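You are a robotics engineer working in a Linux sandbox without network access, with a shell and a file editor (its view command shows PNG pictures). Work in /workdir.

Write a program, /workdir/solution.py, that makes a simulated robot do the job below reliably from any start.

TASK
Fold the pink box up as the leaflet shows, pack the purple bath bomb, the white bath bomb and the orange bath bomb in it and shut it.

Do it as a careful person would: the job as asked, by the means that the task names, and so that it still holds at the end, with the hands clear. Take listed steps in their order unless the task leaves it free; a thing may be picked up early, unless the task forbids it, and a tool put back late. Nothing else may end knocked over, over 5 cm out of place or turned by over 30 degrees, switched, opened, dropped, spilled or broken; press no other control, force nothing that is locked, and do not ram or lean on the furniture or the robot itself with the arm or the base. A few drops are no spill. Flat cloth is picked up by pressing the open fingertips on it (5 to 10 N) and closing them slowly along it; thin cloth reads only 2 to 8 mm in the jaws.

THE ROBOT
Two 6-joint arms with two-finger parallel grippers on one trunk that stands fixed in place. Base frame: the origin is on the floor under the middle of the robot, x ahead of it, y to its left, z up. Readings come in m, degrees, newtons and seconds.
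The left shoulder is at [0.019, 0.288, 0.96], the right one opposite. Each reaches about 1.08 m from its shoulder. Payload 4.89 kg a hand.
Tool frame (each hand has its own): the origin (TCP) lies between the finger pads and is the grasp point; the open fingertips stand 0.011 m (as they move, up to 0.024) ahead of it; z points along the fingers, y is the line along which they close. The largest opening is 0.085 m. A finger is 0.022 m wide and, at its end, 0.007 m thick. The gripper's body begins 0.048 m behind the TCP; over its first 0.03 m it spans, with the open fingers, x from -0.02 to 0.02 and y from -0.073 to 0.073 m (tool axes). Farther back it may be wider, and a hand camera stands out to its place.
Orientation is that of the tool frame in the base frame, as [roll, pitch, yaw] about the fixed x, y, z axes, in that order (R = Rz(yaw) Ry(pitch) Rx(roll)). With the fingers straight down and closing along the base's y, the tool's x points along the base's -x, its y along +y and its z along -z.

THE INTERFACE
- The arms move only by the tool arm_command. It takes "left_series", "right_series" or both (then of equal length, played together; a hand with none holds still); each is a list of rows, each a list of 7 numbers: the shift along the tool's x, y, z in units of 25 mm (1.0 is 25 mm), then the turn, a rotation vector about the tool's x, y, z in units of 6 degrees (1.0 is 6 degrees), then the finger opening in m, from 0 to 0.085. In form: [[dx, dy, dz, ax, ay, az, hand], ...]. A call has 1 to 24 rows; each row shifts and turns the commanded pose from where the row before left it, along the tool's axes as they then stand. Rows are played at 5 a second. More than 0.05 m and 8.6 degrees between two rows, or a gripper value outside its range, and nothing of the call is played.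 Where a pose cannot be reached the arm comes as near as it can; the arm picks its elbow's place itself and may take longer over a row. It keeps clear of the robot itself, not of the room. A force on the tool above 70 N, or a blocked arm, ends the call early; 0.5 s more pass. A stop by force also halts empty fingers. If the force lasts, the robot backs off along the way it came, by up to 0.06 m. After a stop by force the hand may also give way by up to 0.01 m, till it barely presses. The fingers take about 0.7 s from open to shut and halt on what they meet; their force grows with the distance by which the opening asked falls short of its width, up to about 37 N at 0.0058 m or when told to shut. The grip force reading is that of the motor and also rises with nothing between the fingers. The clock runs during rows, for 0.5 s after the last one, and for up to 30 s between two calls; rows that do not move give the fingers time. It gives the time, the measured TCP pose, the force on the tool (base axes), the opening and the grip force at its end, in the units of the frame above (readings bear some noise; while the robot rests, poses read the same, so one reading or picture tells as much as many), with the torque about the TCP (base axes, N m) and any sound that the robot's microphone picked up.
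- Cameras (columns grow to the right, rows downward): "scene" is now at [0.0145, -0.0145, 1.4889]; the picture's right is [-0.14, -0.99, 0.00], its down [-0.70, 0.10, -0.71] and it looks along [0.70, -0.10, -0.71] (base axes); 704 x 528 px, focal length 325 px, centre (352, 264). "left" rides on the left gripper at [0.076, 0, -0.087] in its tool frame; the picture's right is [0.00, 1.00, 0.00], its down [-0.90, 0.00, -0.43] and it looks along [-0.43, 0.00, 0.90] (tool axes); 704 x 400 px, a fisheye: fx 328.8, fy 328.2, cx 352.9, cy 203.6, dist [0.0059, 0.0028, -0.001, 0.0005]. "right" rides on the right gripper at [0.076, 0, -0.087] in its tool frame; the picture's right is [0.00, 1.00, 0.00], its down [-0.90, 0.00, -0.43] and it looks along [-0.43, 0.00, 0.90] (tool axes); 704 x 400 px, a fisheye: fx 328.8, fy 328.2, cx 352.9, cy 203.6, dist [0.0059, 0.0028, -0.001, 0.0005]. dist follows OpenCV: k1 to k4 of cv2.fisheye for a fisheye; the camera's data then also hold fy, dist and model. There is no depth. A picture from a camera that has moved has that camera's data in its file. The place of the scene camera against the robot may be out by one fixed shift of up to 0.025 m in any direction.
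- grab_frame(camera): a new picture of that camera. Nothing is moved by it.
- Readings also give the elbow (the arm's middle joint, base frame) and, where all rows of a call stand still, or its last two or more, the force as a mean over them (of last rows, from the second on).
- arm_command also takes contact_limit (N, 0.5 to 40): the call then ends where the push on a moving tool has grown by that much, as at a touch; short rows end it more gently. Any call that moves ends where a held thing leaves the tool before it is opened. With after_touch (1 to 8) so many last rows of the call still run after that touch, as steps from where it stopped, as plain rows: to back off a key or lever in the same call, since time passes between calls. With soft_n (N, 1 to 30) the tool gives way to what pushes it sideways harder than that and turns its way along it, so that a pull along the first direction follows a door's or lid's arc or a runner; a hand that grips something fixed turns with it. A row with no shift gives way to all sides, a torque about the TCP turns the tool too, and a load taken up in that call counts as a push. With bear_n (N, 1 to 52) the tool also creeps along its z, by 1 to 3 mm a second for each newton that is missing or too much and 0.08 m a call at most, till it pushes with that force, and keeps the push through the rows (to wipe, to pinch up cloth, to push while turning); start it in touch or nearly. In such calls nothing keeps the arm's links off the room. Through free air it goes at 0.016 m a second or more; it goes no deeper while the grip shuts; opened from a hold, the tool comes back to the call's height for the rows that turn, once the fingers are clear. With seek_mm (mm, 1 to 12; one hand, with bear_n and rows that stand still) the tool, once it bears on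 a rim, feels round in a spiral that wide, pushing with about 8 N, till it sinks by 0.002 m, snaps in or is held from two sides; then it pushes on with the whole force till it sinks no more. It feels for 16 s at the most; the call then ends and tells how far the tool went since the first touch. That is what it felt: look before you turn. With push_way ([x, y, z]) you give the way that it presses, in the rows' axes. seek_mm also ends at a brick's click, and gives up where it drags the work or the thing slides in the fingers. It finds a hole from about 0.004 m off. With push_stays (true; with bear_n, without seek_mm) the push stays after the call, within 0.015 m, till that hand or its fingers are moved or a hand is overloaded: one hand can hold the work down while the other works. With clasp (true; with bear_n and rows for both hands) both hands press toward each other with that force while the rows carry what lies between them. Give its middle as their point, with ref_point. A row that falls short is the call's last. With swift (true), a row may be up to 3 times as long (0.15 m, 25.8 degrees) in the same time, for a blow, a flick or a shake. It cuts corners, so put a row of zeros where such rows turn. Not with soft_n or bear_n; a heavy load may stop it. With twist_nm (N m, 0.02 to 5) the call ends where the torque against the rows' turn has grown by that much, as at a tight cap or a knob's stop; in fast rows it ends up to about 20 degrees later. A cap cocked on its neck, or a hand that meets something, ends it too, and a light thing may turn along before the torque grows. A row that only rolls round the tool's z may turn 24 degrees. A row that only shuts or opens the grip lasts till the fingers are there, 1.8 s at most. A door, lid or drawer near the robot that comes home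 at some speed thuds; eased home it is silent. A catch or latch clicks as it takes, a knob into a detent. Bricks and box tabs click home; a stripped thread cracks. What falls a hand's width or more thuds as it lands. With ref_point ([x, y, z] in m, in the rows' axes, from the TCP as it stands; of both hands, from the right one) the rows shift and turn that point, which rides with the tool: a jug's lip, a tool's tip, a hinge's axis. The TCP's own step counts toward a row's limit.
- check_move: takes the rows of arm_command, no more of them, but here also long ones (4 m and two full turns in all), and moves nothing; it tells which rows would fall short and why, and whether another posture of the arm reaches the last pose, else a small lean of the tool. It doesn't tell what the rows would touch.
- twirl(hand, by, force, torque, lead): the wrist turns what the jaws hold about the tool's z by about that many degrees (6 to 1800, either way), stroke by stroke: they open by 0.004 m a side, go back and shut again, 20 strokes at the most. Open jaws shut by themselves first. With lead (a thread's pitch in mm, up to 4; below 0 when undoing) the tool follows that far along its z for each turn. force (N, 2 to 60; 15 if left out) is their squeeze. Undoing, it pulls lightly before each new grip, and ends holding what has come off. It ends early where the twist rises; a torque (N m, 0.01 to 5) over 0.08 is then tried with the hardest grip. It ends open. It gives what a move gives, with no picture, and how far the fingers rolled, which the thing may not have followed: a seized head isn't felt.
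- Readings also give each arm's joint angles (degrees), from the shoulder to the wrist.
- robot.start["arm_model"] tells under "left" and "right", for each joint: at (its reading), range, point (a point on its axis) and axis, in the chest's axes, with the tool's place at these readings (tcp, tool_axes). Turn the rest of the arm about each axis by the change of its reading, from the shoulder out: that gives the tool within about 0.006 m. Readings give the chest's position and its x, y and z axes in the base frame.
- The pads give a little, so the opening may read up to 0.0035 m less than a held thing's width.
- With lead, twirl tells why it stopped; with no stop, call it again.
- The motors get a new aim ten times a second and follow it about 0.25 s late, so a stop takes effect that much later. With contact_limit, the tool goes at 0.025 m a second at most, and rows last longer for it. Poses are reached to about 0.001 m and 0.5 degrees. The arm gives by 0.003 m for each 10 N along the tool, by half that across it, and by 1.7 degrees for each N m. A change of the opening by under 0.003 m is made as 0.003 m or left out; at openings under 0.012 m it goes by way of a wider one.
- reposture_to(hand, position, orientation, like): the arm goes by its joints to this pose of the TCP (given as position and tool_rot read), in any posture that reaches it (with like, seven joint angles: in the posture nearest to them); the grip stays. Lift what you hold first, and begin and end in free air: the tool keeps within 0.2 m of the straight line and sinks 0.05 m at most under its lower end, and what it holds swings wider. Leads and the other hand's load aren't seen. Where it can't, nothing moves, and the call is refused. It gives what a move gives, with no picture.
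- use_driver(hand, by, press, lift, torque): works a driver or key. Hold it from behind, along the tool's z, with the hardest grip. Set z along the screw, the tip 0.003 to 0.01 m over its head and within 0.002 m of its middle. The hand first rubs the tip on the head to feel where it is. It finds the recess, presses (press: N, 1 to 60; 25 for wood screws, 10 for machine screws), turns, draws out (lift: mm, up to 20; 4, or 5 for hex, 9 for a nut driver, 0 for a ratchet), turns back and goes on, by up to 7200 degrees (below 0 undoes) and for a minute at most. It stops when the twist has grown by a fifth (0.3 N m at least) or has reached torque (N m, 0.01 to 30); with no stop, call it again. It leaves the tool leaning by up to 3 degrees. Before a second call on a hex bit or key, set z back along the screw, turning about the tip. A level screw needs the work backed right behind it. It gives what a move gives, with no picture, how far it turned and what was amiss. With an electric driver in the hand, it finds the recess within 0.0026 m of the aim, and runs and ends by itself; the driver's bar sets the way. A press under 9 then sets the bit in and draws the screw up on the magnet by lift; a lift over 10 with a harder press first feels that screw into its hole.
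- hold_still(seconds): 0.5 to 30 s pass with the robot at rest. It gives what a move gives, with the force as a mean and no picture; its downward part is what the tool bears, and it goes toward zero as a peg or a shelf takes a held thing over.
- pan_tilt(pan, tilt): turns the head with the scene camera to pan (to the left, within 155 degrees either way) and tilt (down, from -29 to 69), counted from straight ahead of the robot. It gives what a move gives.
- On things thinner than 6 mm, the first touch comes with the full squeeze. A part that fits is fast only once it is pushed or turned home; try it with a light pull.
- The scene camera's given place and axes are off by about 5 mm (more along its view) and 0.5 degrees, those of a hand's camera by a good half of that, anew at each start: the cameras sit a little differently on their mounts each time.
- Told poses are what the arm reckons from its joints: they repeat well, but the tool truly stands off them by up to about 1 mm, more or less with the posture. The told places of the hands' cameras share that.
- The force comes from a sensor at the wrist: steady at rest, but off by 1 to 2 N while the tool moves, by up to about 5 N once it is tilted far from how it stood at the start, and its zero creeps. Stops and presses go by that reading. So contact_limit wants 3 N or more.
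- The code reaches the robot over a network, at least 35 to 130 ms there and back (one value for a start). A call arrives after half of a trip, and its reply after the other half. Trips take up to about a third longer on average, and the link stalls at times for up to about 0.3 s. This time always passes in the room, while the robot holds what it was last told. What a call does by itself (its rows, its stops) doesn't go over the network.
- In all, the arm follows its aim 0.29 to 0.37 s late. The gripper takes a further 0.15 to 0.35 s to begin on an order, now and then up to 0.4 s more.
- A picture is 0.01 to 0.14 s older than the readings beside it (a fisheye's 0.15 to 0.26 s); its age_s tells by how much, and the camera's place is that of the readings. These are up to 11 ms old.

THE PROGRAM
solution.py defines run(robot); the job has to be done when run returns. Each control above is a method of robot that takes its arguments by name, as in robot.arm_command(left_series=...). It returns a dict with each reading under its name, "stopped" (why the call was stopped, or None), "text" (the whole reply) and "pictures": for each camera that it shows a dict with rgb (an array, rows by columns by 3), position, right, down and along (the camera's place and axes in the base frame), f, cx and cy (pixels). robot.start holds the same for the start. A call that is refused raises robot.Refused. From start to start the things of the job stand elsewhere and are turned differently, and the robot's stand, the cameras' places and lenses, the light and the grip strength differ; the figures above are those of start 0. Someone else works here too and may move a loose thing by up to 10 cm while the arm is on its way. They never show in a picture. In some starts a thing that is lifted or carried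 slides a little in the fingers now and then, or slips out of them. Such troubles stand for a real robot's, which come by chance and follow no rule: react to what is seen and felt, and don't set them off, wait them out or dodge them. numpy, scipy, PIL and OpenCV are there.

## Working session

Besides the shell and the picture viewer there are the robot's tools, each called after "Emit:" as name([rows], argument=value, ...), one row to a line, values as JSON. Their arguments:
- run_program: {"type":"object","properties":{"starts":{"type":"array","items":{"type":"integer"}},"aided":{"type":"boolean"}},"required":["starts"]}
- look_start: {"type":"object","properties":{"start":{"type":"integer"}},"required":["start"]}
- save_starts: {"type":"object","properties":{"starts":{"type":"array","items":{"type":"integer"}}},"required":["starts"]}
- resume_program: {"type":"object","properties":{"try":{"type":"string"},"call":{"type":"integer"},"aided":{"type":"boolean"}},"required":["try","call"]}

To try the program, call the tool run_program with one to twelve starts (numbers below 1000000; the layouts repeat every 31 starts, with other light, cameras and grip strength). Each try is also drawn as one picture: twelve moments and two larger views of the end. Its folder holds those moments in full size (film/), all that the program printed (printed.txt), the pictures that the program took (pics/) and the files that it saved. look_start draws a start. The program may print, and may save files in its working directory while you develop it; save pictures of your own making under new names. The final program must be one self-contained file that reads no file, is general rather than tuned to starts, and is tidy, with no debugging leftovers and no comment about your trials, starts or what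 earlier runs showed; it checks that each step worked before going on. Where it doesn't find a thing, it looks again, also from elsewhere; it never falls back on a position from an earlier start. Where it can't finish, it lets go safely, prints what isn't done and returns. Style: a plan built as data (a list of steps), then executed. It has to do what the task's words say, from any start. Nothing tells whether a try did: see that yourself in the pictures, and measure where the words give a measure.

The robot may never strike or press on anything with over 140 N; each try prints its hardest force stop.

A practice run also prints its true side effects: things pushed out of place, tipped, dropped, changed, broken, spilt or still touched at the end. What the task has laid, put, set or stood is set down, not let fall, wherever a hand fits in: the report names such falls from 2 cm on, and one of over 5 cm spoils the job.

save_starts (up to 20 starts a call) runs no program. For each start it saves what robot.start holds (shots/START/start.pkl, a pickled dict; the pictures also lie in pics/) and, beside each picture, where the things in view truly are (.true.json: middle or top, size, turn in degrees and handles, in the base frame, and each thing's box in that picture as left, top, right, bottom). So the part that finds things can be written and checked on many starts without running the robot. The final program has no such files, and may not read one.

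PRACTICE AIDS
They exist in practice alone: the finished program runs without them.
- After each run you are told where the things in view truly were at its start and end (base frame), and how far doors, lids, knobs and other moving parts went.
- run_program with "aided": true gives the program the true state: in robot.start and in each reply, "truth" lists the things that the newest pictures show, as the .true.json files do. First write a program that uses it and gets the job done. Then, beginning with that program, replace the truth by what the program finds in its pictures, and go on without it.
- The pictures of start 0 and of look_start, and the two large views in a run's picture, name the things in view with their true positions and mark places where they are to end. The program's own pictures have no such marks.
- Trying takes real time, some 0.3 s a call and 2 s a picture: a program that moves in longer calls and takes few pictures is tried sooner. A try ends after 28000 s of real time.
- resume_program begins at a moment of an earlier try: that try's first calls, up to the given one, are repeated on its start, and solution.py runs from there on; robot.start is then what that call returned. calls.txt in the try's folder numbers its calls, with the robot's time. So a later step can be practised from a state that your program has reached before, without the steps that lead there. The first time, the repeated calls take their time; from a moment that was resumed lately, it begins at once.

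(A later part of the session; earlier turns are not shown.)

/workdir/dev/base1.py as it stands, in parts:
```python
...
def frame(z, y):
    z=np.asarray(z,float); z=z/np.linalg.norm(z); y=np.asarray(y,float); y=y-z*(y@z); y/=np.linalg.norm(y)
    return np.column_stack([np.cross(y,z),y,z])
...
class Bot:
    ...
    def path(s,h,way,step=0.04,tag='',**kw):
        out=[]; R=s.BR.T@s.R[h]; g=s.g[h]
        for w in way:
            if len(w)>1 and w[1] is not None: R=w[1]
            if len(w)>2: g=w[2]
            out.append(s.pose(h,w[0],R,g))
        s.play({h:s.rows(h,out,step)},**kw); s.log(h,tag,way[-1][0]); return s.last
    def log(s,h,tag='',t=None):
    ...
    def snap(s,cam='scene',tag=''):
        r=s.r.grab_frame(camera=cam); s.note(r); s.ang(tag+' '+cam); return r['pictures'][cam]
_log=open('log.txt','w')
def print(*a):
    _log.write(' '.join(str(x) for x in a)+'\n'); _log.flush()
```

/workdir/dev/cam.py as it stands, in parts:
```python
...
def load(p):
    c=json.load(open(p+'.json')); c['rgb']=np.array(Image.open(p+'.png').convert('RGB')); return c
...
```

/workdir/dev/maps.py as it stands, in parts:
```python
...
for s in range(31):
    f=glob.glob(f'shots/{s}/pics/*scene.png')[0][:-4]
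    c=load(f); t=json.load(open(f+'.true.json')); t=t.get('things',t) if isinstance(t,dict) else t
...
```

```bash
mkdir -p /workdir/src; cd /workdir; cat > src/a_core.py <<'E'
"""Fold the pink box, pack the three bath bombs in it and shut it.

Lengths are metres and angles degrees. The box frame has its origin on the table under the middle
of the box's floor, y toward the lid and x toward the far side. A "way" is a tuple
(middle of the fingertips, orientation of the tool, opening of the fingers).
"""
from collections import namedtuple

import cv2
import numpy as np
from scipy import ndimage, optimize
from scipy.spatial.transform import Rotation

X, Y, Z = np.eye(3)
HANDS = ("left", "right")
SIDE = {"left": 1, "right": -1}
OTHER = {"left": "right", "right": "left"}


class Trouble(Exception):
    """A step met something that it did not expect."""


def sind(angle):
    return np.sin(np.radians(angle))


def cosd(angle):
    return np.cos(np.radians(angle))


def unit(vector):
    return vector / np.linalg.norm(vector, axis=-1, keepdims=True)


def rot(axis, angle):
    return Rotation.from_rotvec(np.asarray(axis, float) * np.radians(angle)).as_matrix()


def heading(angle):
    return np.array([cosd(angle), sind(angle), 0.0])


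def bearing(vector):
    return float(np.degrees(np.arctan2(vector[1], vector[0])))


def wrap(angle, period=360.0):
    return (angle + period / 2) % period - period / 2


class Frame:
    """A place on the table: an origin and a turn about the vertical."""

    def __init__(self, x, y, z, yaw):
        self.origin, self.yaw, self.axes = np.array([x, y, z], float), float(yaw), rot(Z, yaw)

    def point(self, local):
        return self.origin + np.asarray(local, float) @ self.axes.T

    def local(self, point):
        return (np.asarray(point, float) - self.origin) @ self.axes

    def way(self, way):
        return self.point(way[0]), self.axes @ way[1], way[2]

    def toward(self, other, share):
        origin = self.origin + share * (other.origin - self.origin)
        return Frame(*origin, self.yaw + share * wrap(other.yaw - self.yaw))

    def distance(self, other):
        """About how far the corners of the box lie apart in the two places."""
        turn = np.radians(abs(wrap(other.yaw - self.yaw)))
        return float(np.linalg.norm(other.origin - self.origin) + 0.12 * turn)


# ------------------------------------------------------------------------------------ the arms

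OPEN = 0.085
FINGER_HALF_WIDTH, FINGER_END = 0.011, 0.007
GIVE = 0.00045                      # how far an arm gives for each newton
SHOULDER = {hand: np.array([0.06, 0.42 * SIDE[hand], 0.96]) for hand in HANDS}
ARM_LENGTH, ARM_OFFSET, WRIST_LINK, TOOL_LENGTH = 0.817, 0.134, 0.1, 0.242
DOWN = np.diag([-1.0, 1.0, -1.0])   # fingers down, closing along y, camera toward the robot
ACROSS = {hand: rot(Z, -90 * SIDE[hand]) @ DOWN for hand in HANDS}   # closing along x


def finger_reach(gap):
    """How far the fingertips stand ahead of the TCP."""
    return np.sqrt(0.0575 ** 2 - (0.037 - (OPEN - gap) / 2) ** 2) - 0.033


def tip_corners(tool):
    """The corners of the shut fingertips, from their middle."""
    return np.array([[i * FINGER_HALF_WIDTH, j * FINGER_END, 0] for i in (-1, 1) for j in (-1, 1)]) @ tool.T


def wrist_state(hand, tip, tool, gap):
    """The reach that the arm has to spare at these ways, and the angle of its last joint."""
    along = tool[..., 2]
    wrist = tip - along * (finger_reach(np.asarray(gap)) + TOOL_LENGTH)[..., None] - SHOULDER[hand]
    span = np.maximum(np.hypot(wrist[..., 0], wrist[..., 1]), ARM_OFFSET)
    swing = np.arctan2(wrist[..., 1], wrist[..., 0]) + SIDE[hand] * np.arcsin(ARM_OFFSET / span)
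    out = np.stack([np.cos(swing), np.sin(swing), 0 * swing], -1)
    link = unit(-along[..., 2:] * out + (along * out).sum(-1, keepdims=True) * Z)
    stretch = np.hypot(np.sqrt(span ** 2 - ARM_OFFSET ** 2) - WRIST_LINK * (link * out).sum(-1),
                       wrist[..., 2] - WRIST_LINK * link[..., 2])
    roll = np.arctan2((link * tool[..., 1]).sum(-1), -(link * tool[..., 0]).sum(-1))
    return ARM_LENGTH - stretch, np.degrees(roll)


class Arms:
    """Moves the hands along ways given in the base frame."""

    def __init__(self, robot):
        self.robot, self.last, self.sounds = robot, robot.start, ""
        self.aim = {hand: (*self.tcp(hand), min(OPEN, self.gap(hand))) for hand in HANDS}

    def tcp(self, hand):
        turn = Rotation.from_euler("xyz", self.last[hand + "_tool_rot"], degrees=True)
        return np.array(self.last[hand + "_position"]), turn.as_matrix()

    def gap(self, hand):
        return float(self.last[hand + "_finger_gap"])

    def force(self, hand):
        return np.array(self.last[hand + "_contact_force"])

    def tip(self, hand):
        place, tool = self.tcp(hand)
        return place + tool[:, 2] * finger_reach(np.clip(self.gap(hand), 0, OPEN))

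    def way(self, hand):
        """The way that the hand was last sent to."""
        place, tool, gap = self.aim[hand]
        return place + tool[:, 2] * finger_reach(gap), tool, gap

    def sync(self, hand):
        self.aim[hand] = (*self.tcp(hand), self.aim[hand][2])

    def rows(self, hand, ways, step):
        place, tool, _ = self.aim[hand]
        rows = []
        for tip, goal_tool, gap in ways:
            goal = tip - goal_tool[:, 2] * finger_reach(gap)
            turn = Rotation.from_matrix(tool.T @ goal_tool).as_rotvec(degrees=True)
            count = max(1, int(np.ceil(max(np.linalg.norm(goal - place) / step, np.linalg.norm(turn) / 8))))
            part = Rotation.from_rotvec(turn / count, degrees=True).as_matrix()
            for _ in range(count):
                shift = tool.T @ (goal - place) / count
                rows.append([float(value) for value in (*shift / 0.025, *turn / count / 6, gap)])
                tool = tool @ part
            place, tool = goal, goal_tool
            self.aim[hand] = (place, tool, gap)
        return rows

    def play(self, ways, step=0.04, **options):
        """Plays the ways of one or both hands. Tells whether a touch ended the move."""
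        rows = {hand: self.rows(hand, ways[hand], step) for hand in ways}
        count = max(len(series) for series in rows.values())
        for series in rows.values():
            series += [[0.0] * 6 + [series[-1][6]]] * (count - len(series))
        for first in range(0, count, 24):
            call = {hand + "_series": series[first:first + 24] for hand, series in rows.items()}
            self.last = self.robot.arm_command(**call, **options)
            text, stopped = self.last["text"], self.last["stopped"]
            self.sounds += "".join(line for line in text.splitlines() if line.startswith("heard"))
            if stopped or "out of reach" in text:
                for hand in rows:
                    self.aim[hand] = (*self.tcp(hand), rows[hand][min(first + 23, count - 1)][6])
                if stopped and "contact_limit" in options and "changed by" in stopped:
                    return True
                raise Trouble(stopped or "a pose is out of reach")
        return False

    def move(self, hand, ways, step=0.04, **options):
        return self.play({hand: ways}, step, **options)

    def shift(self, hand, by, step=0.04, **options):
        tip, tool, gap = self.way(hand)
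        return self.move(hand, [(tip + by, tool, gap)], step, **options)

    def route(self, hand, way, height):
        """Ways that lead to `way` over `height`, with the last joint kept off its ends."""
        tip, tool, gap = self.way(hand)
        start, end = (point + Z * max(0.0, height - point[2]) for point in (tip, way[0]))
        ways = [(start, tool, gap)] if start[2] > tip[2] + 0.005 else []
        if abs(wrist_state(hand, start, tool, gap)[1] - wrist_state(hand, end, *way[1:])[1]) > 140:
            middle = (start + end) / 2
            out = (middle - SHOULDER[hand]) * (X + Y)
            middle = middle - unit(out) * max(0.0, np.linalg.norm(out) - 0.8)
            ways.append((middle, rot(Z, bearing(out)) @ DOWN, way[2]))
        return ways + [(end, *way[1:]), way]

    def travel(self, ways, height):
        """Takes one or both hands through free air to these ways."""
        self.play({hand: self.route(hand, way, height) for hand, way in ways.items()}, 0.045)
        for hand in ways:
            self.sync(hand)

    def wait(self, seconds):
        self.last = self.robot.hold_still(seconds=seconds)

E
cat > src/b_box.py <<'E'

# ------------------------------------------------------------------------------------- the box

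CARD = 0.0028
WALL_TOP = 0.057
Panel = namedtuple("Panel", "parent hinge out length outline")


def mirrored(half):
    """An outline from its half with x > 0."""
    return half + [(-x, y) for x, y in reversed(half)]


def cut_panels():
    """The panels of the blank as it lies flat. Each outline begins and ends at its hinge."""
    shapes = {
        "floor": (None, (0, 0), Y, 0, mirrored([(0.0815, -0.0865), (0.0815, 0.0866)])),
        "front wall": ("floor", (0, -0.0865), -Y, 0.0509, mirrored([(0.0825, -0.0865), (0.0825, -0.1374)])),
        "wall top": ("front wall", (0, -0.1374), -Y, 0.0069, mirrored([(0.0825, -0.1374), (0.079, -0.1443)])),
        "inner wall": ("wall top", (0, -0.1443), -Y, 0.0472, mirrored(
            [(0.079, -0.1443), (0.075, -0.1915), (0.061, -0.1915), (0.061, -0.1945), (0.029, -0.1945),
             (0.029, -0.1915)])),
        "back wall": ("floor", (0, 0.0866), Y, 0.0511, mirrored([(0.0815, 0.0866), (0.0815, 0.1377)])),
        "lid": ("back wall", (0, 0.1377), Y, 0.1631, mirrored([(0.077, 0.1377), (0.077, 0.3008)])),
        "flap": ("lid", (0, 0.3008), Y, 0.042, mirrored([(0.0715, 0.3008), (0.061, 0.343)])),
    }
    wing = [(0.006, 0), (0.007, 0.007), (0.010, 0.0135), (0.014, 0.019), (0.024, 0.027), (0.038, 0.036),
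            (0.052, 0.0415), (0.136, 0.0415), (0.152, 0)]
    ear = [(0.084, 0.083), (0.084, 0.1415), (0.121, 0.1415), (0.1305, 0.121), (0.1305, 0.083)]
    side = [(0.0815, -0.0835), (0.1327, -0.0835), (0.1327, 0.0835), (0.0815, 0.0835)]
    for where, sx in (("near", -1), ("far", 1)):
        shapes[f"{where} side"] = ("floor", (sx * 0.0815, 0), sx * X, 0.0512, [(sx * x, y) for x, y in side])
        shapes[f"{where} wing"] = ("lid", (sx * 0.077, 0), sx * X, 0.042,
                                   [(sx * (0.077 + depth), 0.1377 + along) for along, depth in wing])
        for end, sy in (("back", 1), ("front", -1)):
            shapes[f"{where} {end} ear"] = (f"{where} side", (0, sy * 0.083), sy * Y, 0.058,
                                            [(sx * x, sy * y) for x, y in ear])
    return {name: Panel(parent, np.array([*hinge, 0.0]), out, length, np.array(outline))
            for name, (parent, hinge, out, length, outline) in shapes.items()}


PANELS = cut_panels()


def panel_poses(angles):
    """For each panel, the turn and the shift that take it from the flat blank to its folded place."""
    poses = {"floor": (np.eye(3), np.zeros(3))}
    for name, panel in PANELS.items():
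        if panel.parent:
            turn, pivot = rot(np.cross(panel.out, Z), angles[name]), panel.hinge + Z * CARD / 2
            axes, origin = poses[panel.parent]
            poses[name] = (axes @ turn, origin + axes @ (pivot - turn @ pivot))
    return poses

E
cat > src/d_strokes.py <<'E'

# ------------------------------------------------------- strokes: ways given in the box frame

CLEAR = 0.09                        # a height that clears the walls and the bath bombs


def leaning(angle, tool):
    """The tool with its body leant toward the front of the box (below 0: toward the lid)."""
    return rot(X, angle) @ tool


def on_corner(point, tool, toward):
    """The way that puts the lower edge of the shut fingertips that faces `toward` at this point."""
    corners = tip_corners(tool)
    along = np.cross(Z, toward)
    lowest = corners[corners[:, 2] < corners[:, 2].min() + 1e-4].mean(0)
    return point - toward * (corners @ toward).max() - Z * lowest[2] - along * (lowest @ along), tool, 0.0


def resting(point, tool):
    """The way in which the shut fingertips just rest on this point's height."""
    return np.asarray(point, float) - Z * tip_corners(tool)[:, 2].min(), tool, 0.0


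Hold = namedtuple("Hold", "hand way force")
HOLD_FLOOR = Hold("right", resting((0, 0, CARD), leaning(40, DOWN)), 45)
HOLD_INNER_WALL = Hold("right", resting((0, -0.176, CARD), leaning(35, DOWN)), 40)
HOLD_TRAY = Hold("left", resting((0, 0.02, CARD), leaning(-35, DOWN)), 45)
HOLD_LID = Hold("right", resting((0, 0.19, CARD), leaning(30, DOWN)), 45)
HOLD_WALL = Hold("right", resting((0, -0.0936, WALL_TOP), leaning(15, ACROSS["right"])), 30)


class Crease(namedtuple("Crease", "hand hold hinge out length tool push lift shorten")):
    """A panel that lies flat is prised up by the friction of a fingertip pushed on its free edge."""

    def at(self, out, up):
        return on_corner(np.array([*self.hinge, up]) + self.out * out, self.tool, -self.out)

    def prise(self, radius, depth):
        angles = np.arange(5, self.lift + 1, 5)
        radii = radius - self.shorten * np.minimum(angles / 20, 1)
        return [self.at(r * cosd(a), r * sind(a) - depth) for a, r in zip(angles, radii)]

    def back_off(self):
        radius, angle = self.length + 0.008, self.lift - 10
        return [self.at(radius * cosd(angle), radius * sind(angle)), self.at(radius, radius * sind(angle) - 0.01)]

    def behind(self, angle):
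        """The fingertip on the outer face of the panel while that stands at this angle."""
        radius = self.length - 0.009
        lift = np.interp(angle, [60, 100], [0, CARD / 2])
        return self.at(radius * cosd(angle) + lift * sind(angle), 0.001 + radius * sind(angle) - lift * cosd(angle))

    def bend(self, peak):
        return [self.at(self.length + 0.006, 0.008)] + [self.behind(a) for a in [*np.arange(15, peak, 7.5), peak]]

    def unbend(self, peak):
        last, out = (90, 0.025) if peak > 125 else (40, 0.05)
        ways = [self.behind(angle) for angle in np.linspace(peak, last, 6)[1:]]
        return ways + [self.at(out, self.length - 0.005), self.at(out + 0.005, CLEAR)]

    def key_ways(self):
        return [self.at(self.length + 0.008, up) for up in (0.0, CLEAR)] + [self.behind(150)]


SIDE_TOOL, WING_TOOL = leaning(-18, ACROSS["left"]), leaning(-15, ACROSS["left"])
CREASES = {
    "near side": Crease("left", HOLD_FLOOR, (-0.0815, 0.02), -X, 0.0512, SIDE_TOOL, 15, 70, 0.002),
    "far side": Crease("left", HOLD_FLOOR, (0.0815, 0.02), X, 0.0512, SIDE_TOOL, 15, 70, 0.002),
    "inner wall": Crease("right", HOLD_TRAY, (0, -0.1374), -Y, 0.054, DOWN, 12, 60, 0.005),
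    "near wing": Crease("left", HOLD_LID, (-0.077, 0.235), -X, 0.042, WING_TOOL, 12, 70, 0.002),
    "far wing": Crease("left", HOLD_LID, (0.077, 0.235), X, 0.042, WING_TOOL, 12, 70, 0.002),
    "flap": Crease("left", HOLD_LID, (0, 0.3008), Y, 0.042, DOWN, 12, 70, 0.002),
    "lid": Crease("left", HOLD_WALL, (0, 0.1377), Y, 0.1645, ACROSS["left"], 10, 40, 0.001),
}


def ear_stroke(name, gap):
    """One finger sweeps the ear round the corner; then the jaws pinch it toward its side, down to `gap`."""
    sx, sy = (1 if "far" in name else -1), (1 if "back" in name else -1)
    tool = rot(Y, -6 - 6 * sx) @ WING_TOOL

    def finger(x, beyond, z, opening):
        return np.array([sx * (x + opening / 2), sy * (0.083 + beyond), z]), tool, opening

    def sweep(angle):
        x = 0.0925 + 0.0015 * cosd(angle) - 0.042 * sind(angle)
        beyond = 0.011 + 0.042 * cosd(angle) + 0.0015 * sind(angle)
        return finger(x, beyond, 0.019, float(np.interp(angle, [-45, 45], [0.012, 0.06])))

    def pinch(opening):
        return finger(0.084 - opening, -0.02, 0.022, opening)

    hover = finger(0.14, 0.035, CLEAR, 0.012)
    round_ = [finger(0.14, 0.035, 0.019, 0.012)] + [sweep(angle) for angle in range(-45, 91, 15)]
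    round_ += [finger(0.052, 0.003, 0.019, opening) for opening in (0.045, 0.045, 0.034, 0.034, 0.034)]
    round_ += [finger(0.052, -0.02, 0.022, 0.034)]
    squeeze = [pinch(opening) for opening in np.linspace(0.030, gap, 4)] + [pinch(gap)] * 20
    leave = [pinch(opening) for opening in np.linspace(gap, 0.034, 4)]
    leave += [finger(0.05, 0, 0.022, 0.034), finger(0.05, 0.025, 0.027, 0.034), finger(0.055, 0.035, CLEAR, 0.034)]
    return hover, round_, squeeze, leave


def front_finger(y, z, lean, edge=1):
    """The right hand's shut fingertips with their rear edge (below 0: their front edge) at y, z."""
    back = edge * FINGER_HALF_WIDTH
    return np.array([0, y - back * cosd(lean), z - back * sind(lean)]), leaning(lean, ACROSS["right"]), 0.0


def front_stroke():
    """From under the prised inner wall: raise the front wall, then tip the inner wall over into the box."""
    under = [front_finger(-0.205, 0.06, 20), front_finger(-0.195, 0.01, 20), front_finger(-0.177, 0.01, 20)]
    up = [front_finger(-0.0865 - radius * cosd(angle), radius * sind(angle), 20) for angle, radius in
          ((15, 0.086), (30, 0.083), (45, 0.083), (60, 0.084), (75, 0.085), (90, 0.085), (100, 0.085))]
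    over = [front_finger(-0.083 - 0.037 * cosd(angle) - CARD / 2 * sind(angle),
                         WALL_TOP + 0.037 * sind(angle) - CARD / 2 * cosd(angle),
                         float(np.interp(angle, [135, 165, 180], [20, 10, 0])), np.sign(180 - angle))
            for angle in range(135, 241, 15)]
    return under, up + over + [front_finger(-0.07, 0.023, 0, -1)]


def on_lid(wall, lid, along, lean, slant=0.0, gap=0.0):
    """The left hand with one fingertip on the lid's outer face, 31 mm in from the near edge.

    wall and lid are the angles of the back wall and the lid, and `along` counts from the lid's hinge.
    The other fingertip lies `gap` away, round the near edge by `slant`.
    """
    up = np.array([0, cosd(wall + lid), sind(wall + lid)])
    normal = np.cross(up, X)
    hinge = np.array([0, 0.0866 + 0.0511 * cosd(wall), CARD / 2 + 0.0511 * sind(wall)])
    touch = hinge + up * along + normal * CARD / 2 - X * 0.0474
    closing, inward = X * cosd(slant) + normal * sind(slant), X * sind(slant) - normal * cosd(slant)
    pointing, across = inward * cosd(lean) - up * sind(lean), up * cosd(lean) + inward * sind(lean)
    tool = np.column_stack([np.cross(closing, pointing), closing, pointing])
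    return touch - closing * gap / 2 - across * FINGER_HALF_WIDTH, tool, gap


def on_wing(wall, lid, along, lean, wing):
    """As on_lid, with the other fingertip holding the near wing at this angle."""
    across = 0.0296 + 0.033 * cosd(wing) + CARD / 2 * sind(wing)
    down = CARD / 2 + 0.033 * sind(wing) - CARD / 2 * cosd(wing)
    return on_lid(wall, lid, along, lean, np.degrees(np.arctan2(down, across)), float(np.hypot(across, down)))


def lid_stroke():
    """From under the prised lid: raise it, hold the near wing in and lead both wings into the box."""
    tool = leaning(-25, ACROSS["left"])
    under = [(np.array([-0.0474, y, z]), tool, 0.0) for y, z in ((0.325, 0.04), (0.325, 0.0085), (0.29, 0.0085))]
    up = [on_lid(wall, lid, along, 135 - wall - lid) for wall, lid, along in
          ((5, 12, 0.125), (15, 16, 0.118), (30, 20, 0.12), (45, 25, 0.123), (60, 30, 0.126), (72, 33, 0.13),
           (76, 33, 0.13))]
    up += [on_lid(76, 33, 0.13, 26, gap=gap) for gap in (0.01, 0.02, 0.03, 0.04, 0.05, 0.06, 0.063, 0.063, 0.063)]
    tuck = [on_wing(*pose) for pose in
            ((76, 33, 0.13, 26, 40), (76, 33, 0.13, 26, 55), (77, 33, 0.13, 25, 70), (78, 33, 0.131, 24, 85),
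             (79, 33, 0.132, 23, 100), (80, 33, 0.132, 22, 108)) for _ in range(2)]
    enter = [on_wing(*pose, 108) for pose in ((84, 34, 0.134, 17), (86, 42, 0.135, 7), (88, 50, 0.135, 0),
                                              (88, 62, 0.135, 0))]
    free = [on_wing(88, 62, 0.135, 0, wing) for wing in (85, 85, 60, 60)]
    free += [on_lid(88, 64, 0.135, 0, -8, gap) for gap in (0.06, 0.055, 0.04, 0.03, 0.02, 0.01, 0.0, 0.0)]
    return under, up, tuck, enter, free + [on_lid(88, 73, 0.135, 0)]

E
```

```text
(no output)
```

```bash
cd /workdir; python3 - <<'E'
import re
s=open('src/d_strokes.py').read()
s=s.replace('HOLD_WALL = Hold("right", resting((0, -0.0936, WALL_TOP), leaning(15, ACROSS["right"])), 30)','HOLD_WALL = Hold("right", (np.array([0, -0.0936, 0.052]), leaning(15, ACROSS["right"]), 0.0), 30)')
open('src/d_strokes.py','w').write(s)
import sys,glob,numpy as np
from PIL import Image
ims=[]
for s in (0,2,8,12,20,25):
    im=Image.open(glob.glob(f'shots/{s}/pics/*scene.png')[0]); 
    import pickle
    im=Image.fromarray(pickle.load(open(f'shots/{s}/start.pkl','rb'))['pictures']['scene']['rgb'])
    ims.append(im.crop((150,170,500,370)).resize((700,400),Image.LANCZOS))
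M=Image.new('RGB',(1400,1200))
for i,im in enumerate(ims): M.paste(im,(700*(i%2),400*(i//2)))
M.save('v/m.png')
E
```

```text
(no output)
```

View /workdir/v/m.png

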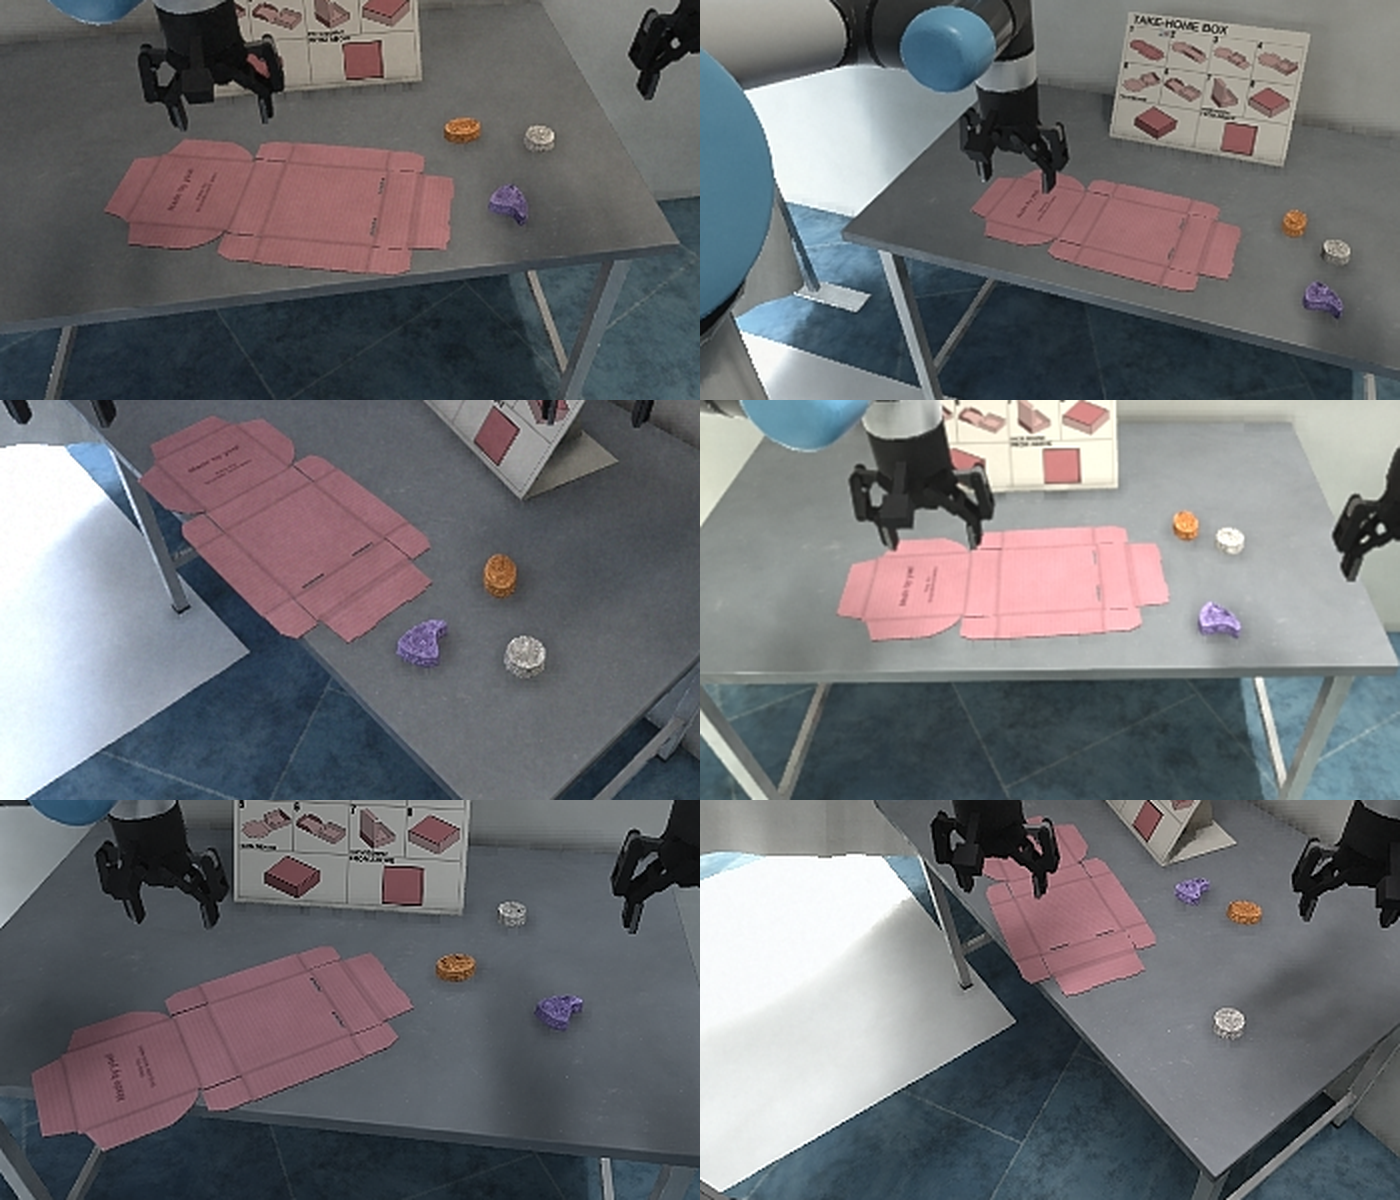

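```bash
cd /workdir; cat > src/c_picture.py <<'E'

# ------------------------------------------------------------------------------------ pictures

def arm_spheres(model, reading, hand):
    """Rows of (x, y, z, radius) that together cover an arm and its gripper."""
    turn, shift, joints = np.eye(3), np.array(reading["chest position"], float), []
    for at, now, axis, point in zip(model["at"], reading[hand + "_joint angles"], model["axis"], model["point"]):
        joints.append(shift + turn @ point)
        step = rot(axis, now - at)
        shift, turn = shift + turn @ (point - step @ point), turn @ step
    tcp, tool = shift + turn @ model["tcp"], Rotation.from_euler("xyz", reading[hand + "_tool_rot"], True).as_matrix()
    links = [(joints[1], joints[3] + joints[1] - joints[0], 0.085), (joints[3], joints[4], 0.075),
             (joints[4], joints[5], 0.08), (joints[5], joints[5] + unit(tcp - joints[6]) * 0.02, 0.08),
             (tcp - tool[:, 2] * 0.3, tcp - tool[:, 2] * 0.17, 0.075)]
    return np.array([(*(a + share * (b - a)), radius) for a, b, radius in links for share in np.linspace(0, 1, 12)])


class Picture:
    """One frame of a camera. `offset` is how the camera truly sits against its told place: a shift and a turn."""

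    def __init__(self, camera, data, offset, spheres):
        self.camera, self.data, self.offset = camera, data, offset
        self.rgb = cv2.GaussianBlur(data["rgb"].astype(np.float32), (0, 0), 0.6)
        self.size = self.rgb.shape[1::-1]
        self.middle = np.array([data["cx"], data["cy"]]) - 0.5
        self.focal = np.array([data["f"], data.get("fy", data["f"])])
        self.tilts = np.linspace(0, np.radians(100 if "dist" in data else 75), 400)
        self.radii = np.tan(self.tilts)
        if "dist" in data:
            self.radii = self.tilts * np.polyval([*data["dist"][::-1], 1], self.tilts ** 2)
        self.open_view = self.clear_of(spheres)

    def pose(self, offset=None):
        offset = self.offset if offset is None else offset
        axes = np.column_stack([self.data[key] for key in ("right", "down", "along")])
        return self.data["position"] + axes @ offset[:3], axes @ rot(offset[3:], 1)

    def project(self, points, offset=None):
        place, axes = self.pose(offset)
        seen = (points - place) @ axes
        aside = np.hypot(seen[..., 0], seen[..., 1]) + 1e-9
        radius = np.interp(np.arctan2(aside, seen[..., 2]), self.tilts, self.radii)
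        return self.middle + self.focal * seen[..., :2] * (radius / aside)[..., None]

    def rays(self, pixels):
        flat = (pixels - self.middle) / self.focal
        radius = np.linalg.norm(flat, axis=-1, keepdims=True) + 1e-9
        tilt = np.interp(radius, self.radii, self.tilts)
        return np.concatenate([flat / radius * np.sin(tilt), np.cos(tilt)], -1) @ self.pose()[1].T

    def on_level(self, pixels, height):
        """Where the rays of these pixels meet the level plane at this height."""
        place, rays = self.pose()[0], self.rays(pixels)
        return place + rays * ((height - place[2]) / np.minimum(rays[..., 2:], -0.05))

    def sample(self, image, points):
        """The image's values where a grid of points shows in it; 0 outside it."""
        pixels = self.project(points).astype(np.float32)
        return cv2.remap(image.astype(np.float32), pixels[..., 0], pixels[..., 1], cv2.INTER_LINEAR)

    def clear_of(self, spheres):
        """The pixels that none of these spheres hides."""
        width, height = self.size
        rays = self.rays(np.mgrid[:height:4, :width:4][::-1].transpose(1, 2, 0) + 1.5)
        to_sphere = spheres[:, :3] - self.pose()[0]
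        graze = np.sqrt(np.maximum((to_sphere ** 2).sum(1) - spheres[:, 3] ** 2, 0))
        hidden = (rays @ to_sphere.T > np.where(graze > 0, graze, np.inf)).any(-1)
        return cv2.resize(hidden.astype(np.uint8), self.size, interpolation=cv2.INTER_NEAREST) == 0

E
cat > /tmp/t1.py <<'E'
import sys,pickle,json,glob,time
exec(open('src/a_core.py').read()+open('src/b_box.py').read()+open('src/c_picture.py').read())
from PIL import Image
ims=[]
for s in (0,2,19,25):
    st=pickle.load(open(f'shots/{s}/start.pkl','rb'))
    sp=np.vstack([arm_spheres(st['arm_model'][h],st,h) for h in HANDS])
    t=time.time(); p=Picture('scene',st['pictures']['scene'],np.zeros(6),sp); print(time.time()-t)
    im=st['pictures']['scene']['rgb'].copy(); im[~p.open_view]=im[~p.open_view]*0.6+np.array([0,80,0]); ims.append(im)
Image.fromarray(np.vstack([np.hstack(ims[:2]),np.hstack(ims[2:])])).save('v/m.png')
E
python3 /tmp/t1.py
```

```text
0.028446197509765625
0.009240865707397461
0.00825810432434082
0.009013891220092773
```

View /workdir/v/m.png

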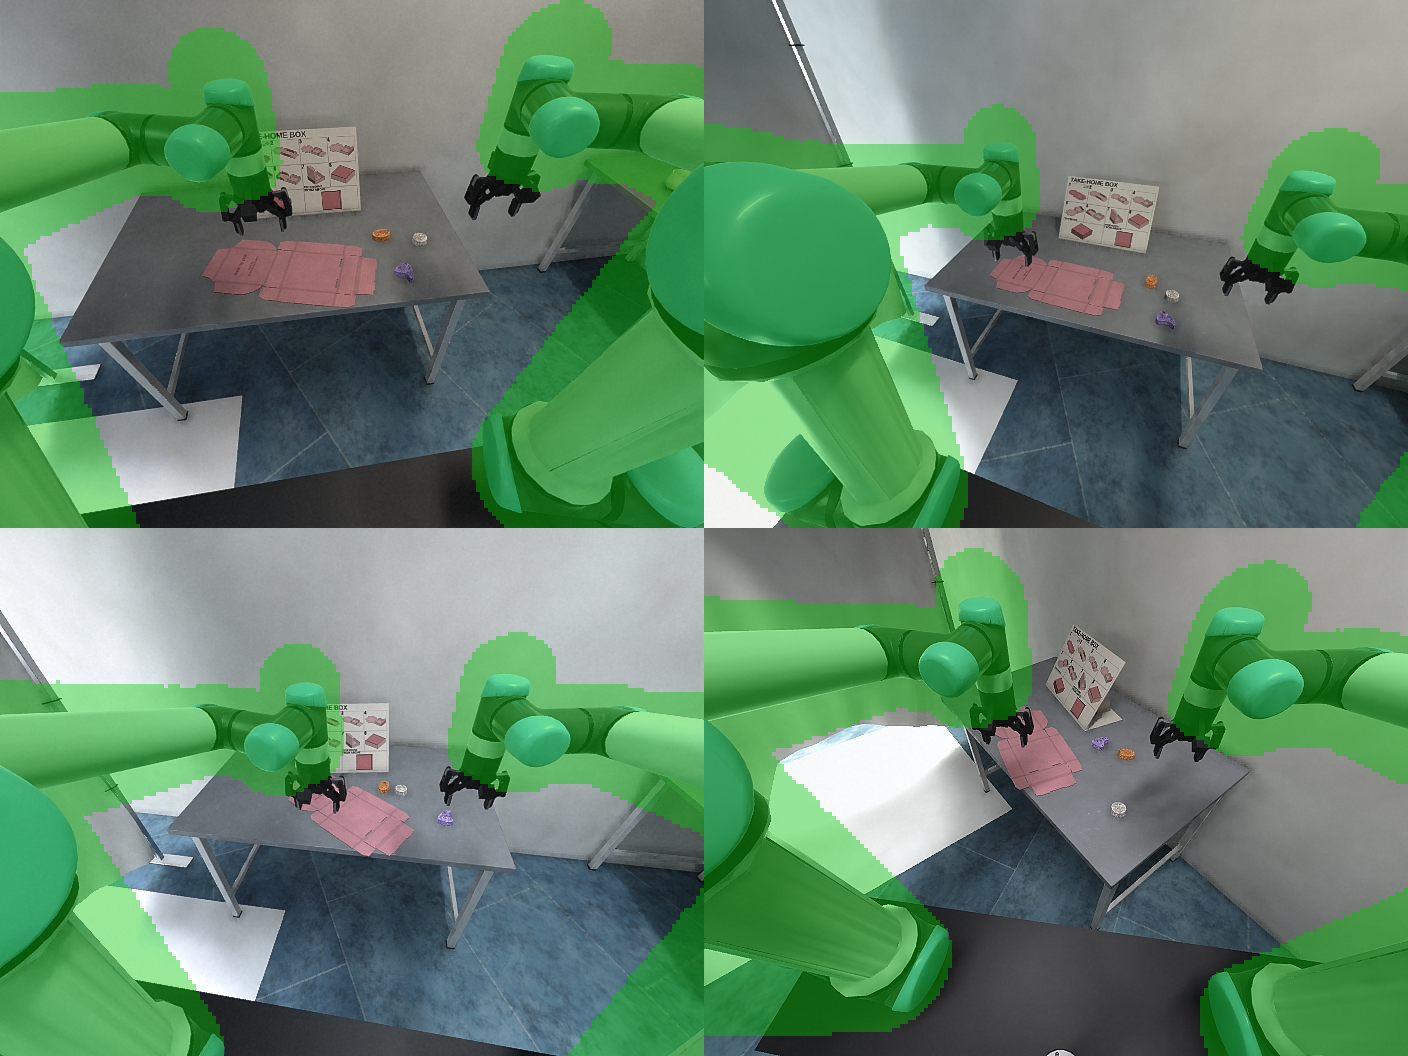

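```bash
cd /workdir; cat > src/c_picture.py <<'E'

# ------------------------------------------------------------------------------------ pictures

def arm_spheres(model, reading, hand):
    """Rows of (x, y, z, radius) that together cover an arm down to its gripper."""
    turn, shift, joints = np.eye(3), np.array(reading["chest position"], float), []
    for at, now, axis, point in zip(model["at"], reading[hand + "_joint angles"], model["axis"], model["point"]):
        joints.append(shift + turn @ point)
        step = rot(axis, now - at)
        shift, turn = shift + turn @ (point - step @ point), turn @ step
    along = unit(shift + turn @ model["tcp"] - joints[6])
    links = [(joints[1], joints[3] + joints[1] - joints[0], 0.075), (joints[3], joints[4], 0.06),
             (joints[4], joints[5], 0.062), (joints[5], joints[6] - along * 0.1, 0.055),
             (joints[6] - along * 0.11, joints[6] + along * 0.02, 0.052)]
    return np.array([(*(a + share * (b - a)), radius) for a, b, radius in links for share in np.linspace(0, 1, 12)])


def disk(size):
    return cv2.getStructuringElement(cv2.MORPH_ELLIPSE, (size, size))


def opened(mask, size):
    return cv2.morphologyEx(mask.astype(np.uint8), cv2.MORPH_OPEN, disk(size)) > 0


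def grown(mask, size):
    return cv2.dilate(mask.astype(np.uint8), disk(size)) > 0


def largest(mask):
    labels, count = ndimage.label(mask)
    return labels == 1 + np.argmax(np.bincount(labels.ravel())[1:]) if count else mask


class Picture:
    """One frame of a camera. `offset` is how the camera truly sits against its told place: a shift and a turn."""

    def __init__(self, camera, data, offset, spheres):
        self.camera, self.data, self.offset = camera, data, offset
        self.size = data["rgb"].shape[1::-1]
        self.middle = np.array([data["cx"], data["cy"]]) - 0.5
        self.focal = np.array([data["f"], data.get("fy", data["f"])])
        self.tilts = np.linspace(0, np.radians(110 if "dist" in data else 75), 800)
        self.radii = np.tan(self.tilts)
        if "dist" in data:
            self.radii = self.tilts * np.polyval([*data["dist"][::-1], 1], self.tilts ** 2)
        self.open_view = self.clear_of(spheres)
        self.read_colours()

    def pose(self, offset=None):
        offset = self.offset if offset is None else offset
        axes = np.column_stack([self.data[key] for key in ("right", "down", "along")])
        return self.data["position"] + axes @ offset[:3], axes @ rot(offset[3:], 1)

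    def project(self, points, offset=None):
        place, axes = self.pose(offset)
        seen = (points - place) @ axes
        aside = np.hypot(seen[..., 0], seen[..., 1]) + 1e-9
        radius = np.interp(np.arctan2(aside, seen[..., 2]), self.tilts, self.radii)
        return self.middle + self.focal * seen[..., :2] * (radius / aside)[..., None]

    def rays(self, pixels):
        flat = (pixels - self.middle) / self.focal
        radius = np.linalg.norm(flat, axis=-1, keepdims=True) + 1e-9
        tilt = np.interp(radius, self.radii, self.tilts)
        return np.concatenate([flat / radius * np.sin(tilt), np.cos(tilt)], -1) @ self.pose()[1].T

    def on_level(self, pixels, height):
        """Where the rays of these pixels meet the level plane at this height."""
        place, rays = self.pose()[0], self.rays(pixels)
        return place + rays * ((height - place[2]) / np.minimum(rays[..., 2:], -0.05))

    def sample(self, image, points):
        """The image's values where a grid of points shows in it; 0 outside it."""
        pixels = self.project(points).astype(np.float32)
        return cv2.remap(image.astype(np.float32), pixels[..., 0], pixels[..., 1], cv2.INTER_LINEAR)

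    def clear_of(self, spheres):
        """The pixels that none of these spheres hides."""
        width, height = self.size
        rays = self.rays(np.mgrid[:height:4, :width:4][::-1].transpose(1, 2, 0) + 1.5)
        to_sphere = spheres[:, :3] - self.pose()[0]
        graze = np.sqrt(np.maximum((to_sphere ** 2).sum(1) - spheres[:, 3] ** 2, 0))
        hidden = (rays @ to_sphere.T > np.where(graze > 0, graze, np.inf)).any(-1)
        return cv2.resize(hidden.astype(np.uint8), self.size, interpolation=cv2.INTER_NEAREST) == 0

    def read_colours(self):
        """Balances the picture on the grey of the table and tells how pink each pixel is, from 0 to 1."""
        rgb = cv2.GaussianBlur(self.data["rgb"].astype(np.float32), (0, 0), 0.6) + 3
        red, blue = (np.log(rgb[..., k] / rgb[..., 1]) for k in (0, 2))
        rosy = largest(opened((red > 0.17) & (np.abs(blue) < 0.3) & (rgb[..., 0] > 60), 5))
        table = (np.abs(red) < 0.14) & (np.abs(blue) < 0.2) & (rgb[..., 1] > 55) & self.open_view
        beside = table & grown(rosy, 41)
        table = beside if beside.sum() > 500 else table
        self.rgb = rgb / (np.median(rgb[table], 0) if table.any() else 120)
        self.red, self.blue = (np.log(self.rgb[..., k] / self.rgb[..., 1]) for k in (0, 2))
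        self.light = self.rgb.mean(-1)
        self.pink_card = opened((self.red > 0.2) & (np.abs(self.blue) < 0.45 * self.red) & (self.rgb[..., 0] > 0.45), 3)
        excess = self.rgb[..., 0] - self.rgb[..., 1:].max(-1)
        full = cv2.GaussianBlur(excess, (0, 0), 0.8) * self.pink_card
        full = cv2.dilate(full, disk(7))
        self.pink = np.clip((excess / np.maximum(full, 0.05) - 0.15) / 0.7, 0, 1) * (full > 0)
        black = opened((self.light < 0.5) & (np.abs(self.red) < 0.2) & (np.abs(self.blue) < 0.25), 5)
        self.open_view &= ~grown(black, 9)

E
cat > /tmp/t1.py <<'E'
import sys,pickle,json,glob,time
exec(open('src/a_core.py').read()+open('src/b_box.py').read()+open('src/c_picture.py').read())
from PIL import Image
ims=[]
for s,c in ((8,'scene'),(12,'scene'),(20,'scene'),(3,'left'),(12,'left'),(20,'left')):
    st=pickle.load(open(f'shots/{s}/start.pkl','rb'))
    sp=np.vstack([arm_spheres(st['arm_model'][h],st,h) for h in HANDS])
    t=time.time(); p=Picture(c,st['pictures'][c],np.zeros(6),sp); print(time.time()-t, np.median(p.red[p.pink_card]),np.median(p.blue[p.pink_card]),np.median(p.light[p.pink_card]))
    im=st['pictures'][c]['rgb'].copy(); im[~p.open_view]=im[~p.open_view]*0.6+np.array([0,60,0])
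    pk=np.repeat((p.pink*255).astype(np.uint8)[...,None],3,-1)
    o=np.hstack([im,pk]); ims.append(o[150:400] if c=='scene' else o[:300])
Image.fromarray(np.vstack(ims)).save('v/m.png')
E
python3 /tmp/t1.py
```

```text
0.09372758865356445 0.38166812 0.019281574 1.1886499
0.04553961753845215 0.32747704 0.030621834 1.2259184
0.05150461196899414 0.37796617 0.0318183 1.2308136
0.030206680297851562 0.39587075 0.035652827 1.2078419
0.03161334991455078 0.37654173 0.03478705 1.256566
0.031137466430664062 0.39796394 0.03890902 1.1499734
```

View /workdir/v/m.png

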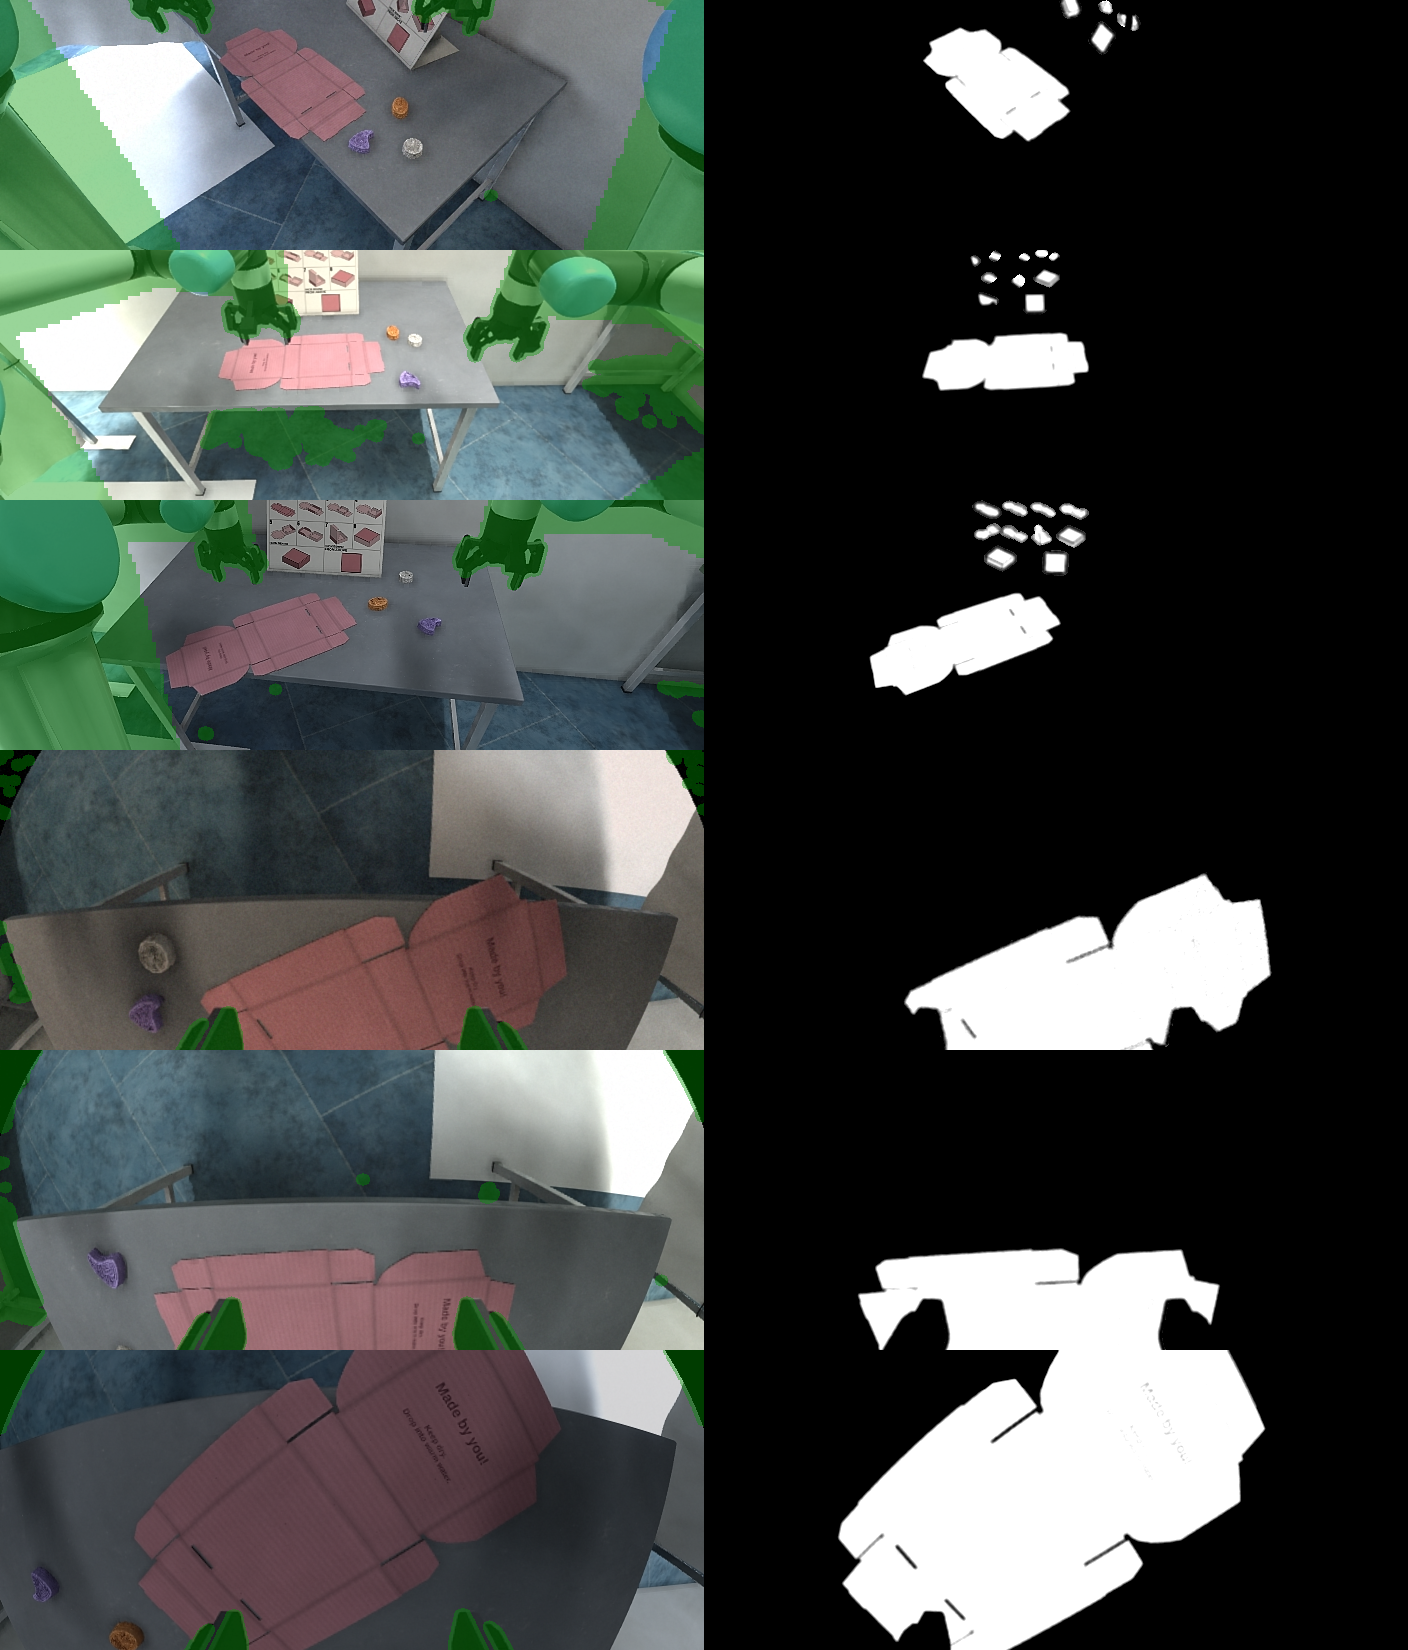

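```bash
cd /workdir; ls runs/027_start1/pics runs/038_start1/pics runs/024_start1/pics | grep png | tr '\n' ' '; cat > /tmp/t1.py <<'E'
import sys,pickle,json,glob,time
exec(open('src/a_core.py').read()+open('src/b_box.py').read()+open('src/c_picture.py').read())
from PIL import Image
sys.path.insert(0,'dev'); import cam
ims=[]
for f in (sorted(glob.glob('runs/038_start1/pics/*left.png'))[0],sorted(glob.glob('runs/038_start1/pics/*left.png'))[-1],sorted(glob.glob('runs/024_start1/pics/*right.png'))[-1]):
    d=cam.load(f[:-4]); print(f)
    for k in('position','right','down','along'): d[k]=np.array(d[k])
    p=Picture('left',d,np.zeros(6),np.array([[0,0,-5,0.1]]))
    im=d['rgb'].copy(); im[~p.open_view]=im[~p.open_view]*0.6+np.array([0,60,0])
    pk=np.repeat((p.pink*255).astype(np.uint8)[...,None],3,-1)
    ims.append(np.hstack([im,pk]))
Image.fromarray(np.vstack(ims)).save('v/m.png')
E
python3 /tmp/t1.py
```

```text
000_left.png 000_right.png 000_scene.png 001_scene.png 039_scene.png 057_left.png 061_right.png 083_right.png 097_right.png 100_right.png 116_left.png 118_left.png 120_left.png 124_left.png 125_scene.png 163_left.png 164_scene.png 169_scene.png 176_scene.png runs/038_start1/pics/120_left.png
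runs/038_start1/pics/163_left.png
runs/024_start1/pics/097_right.png
```

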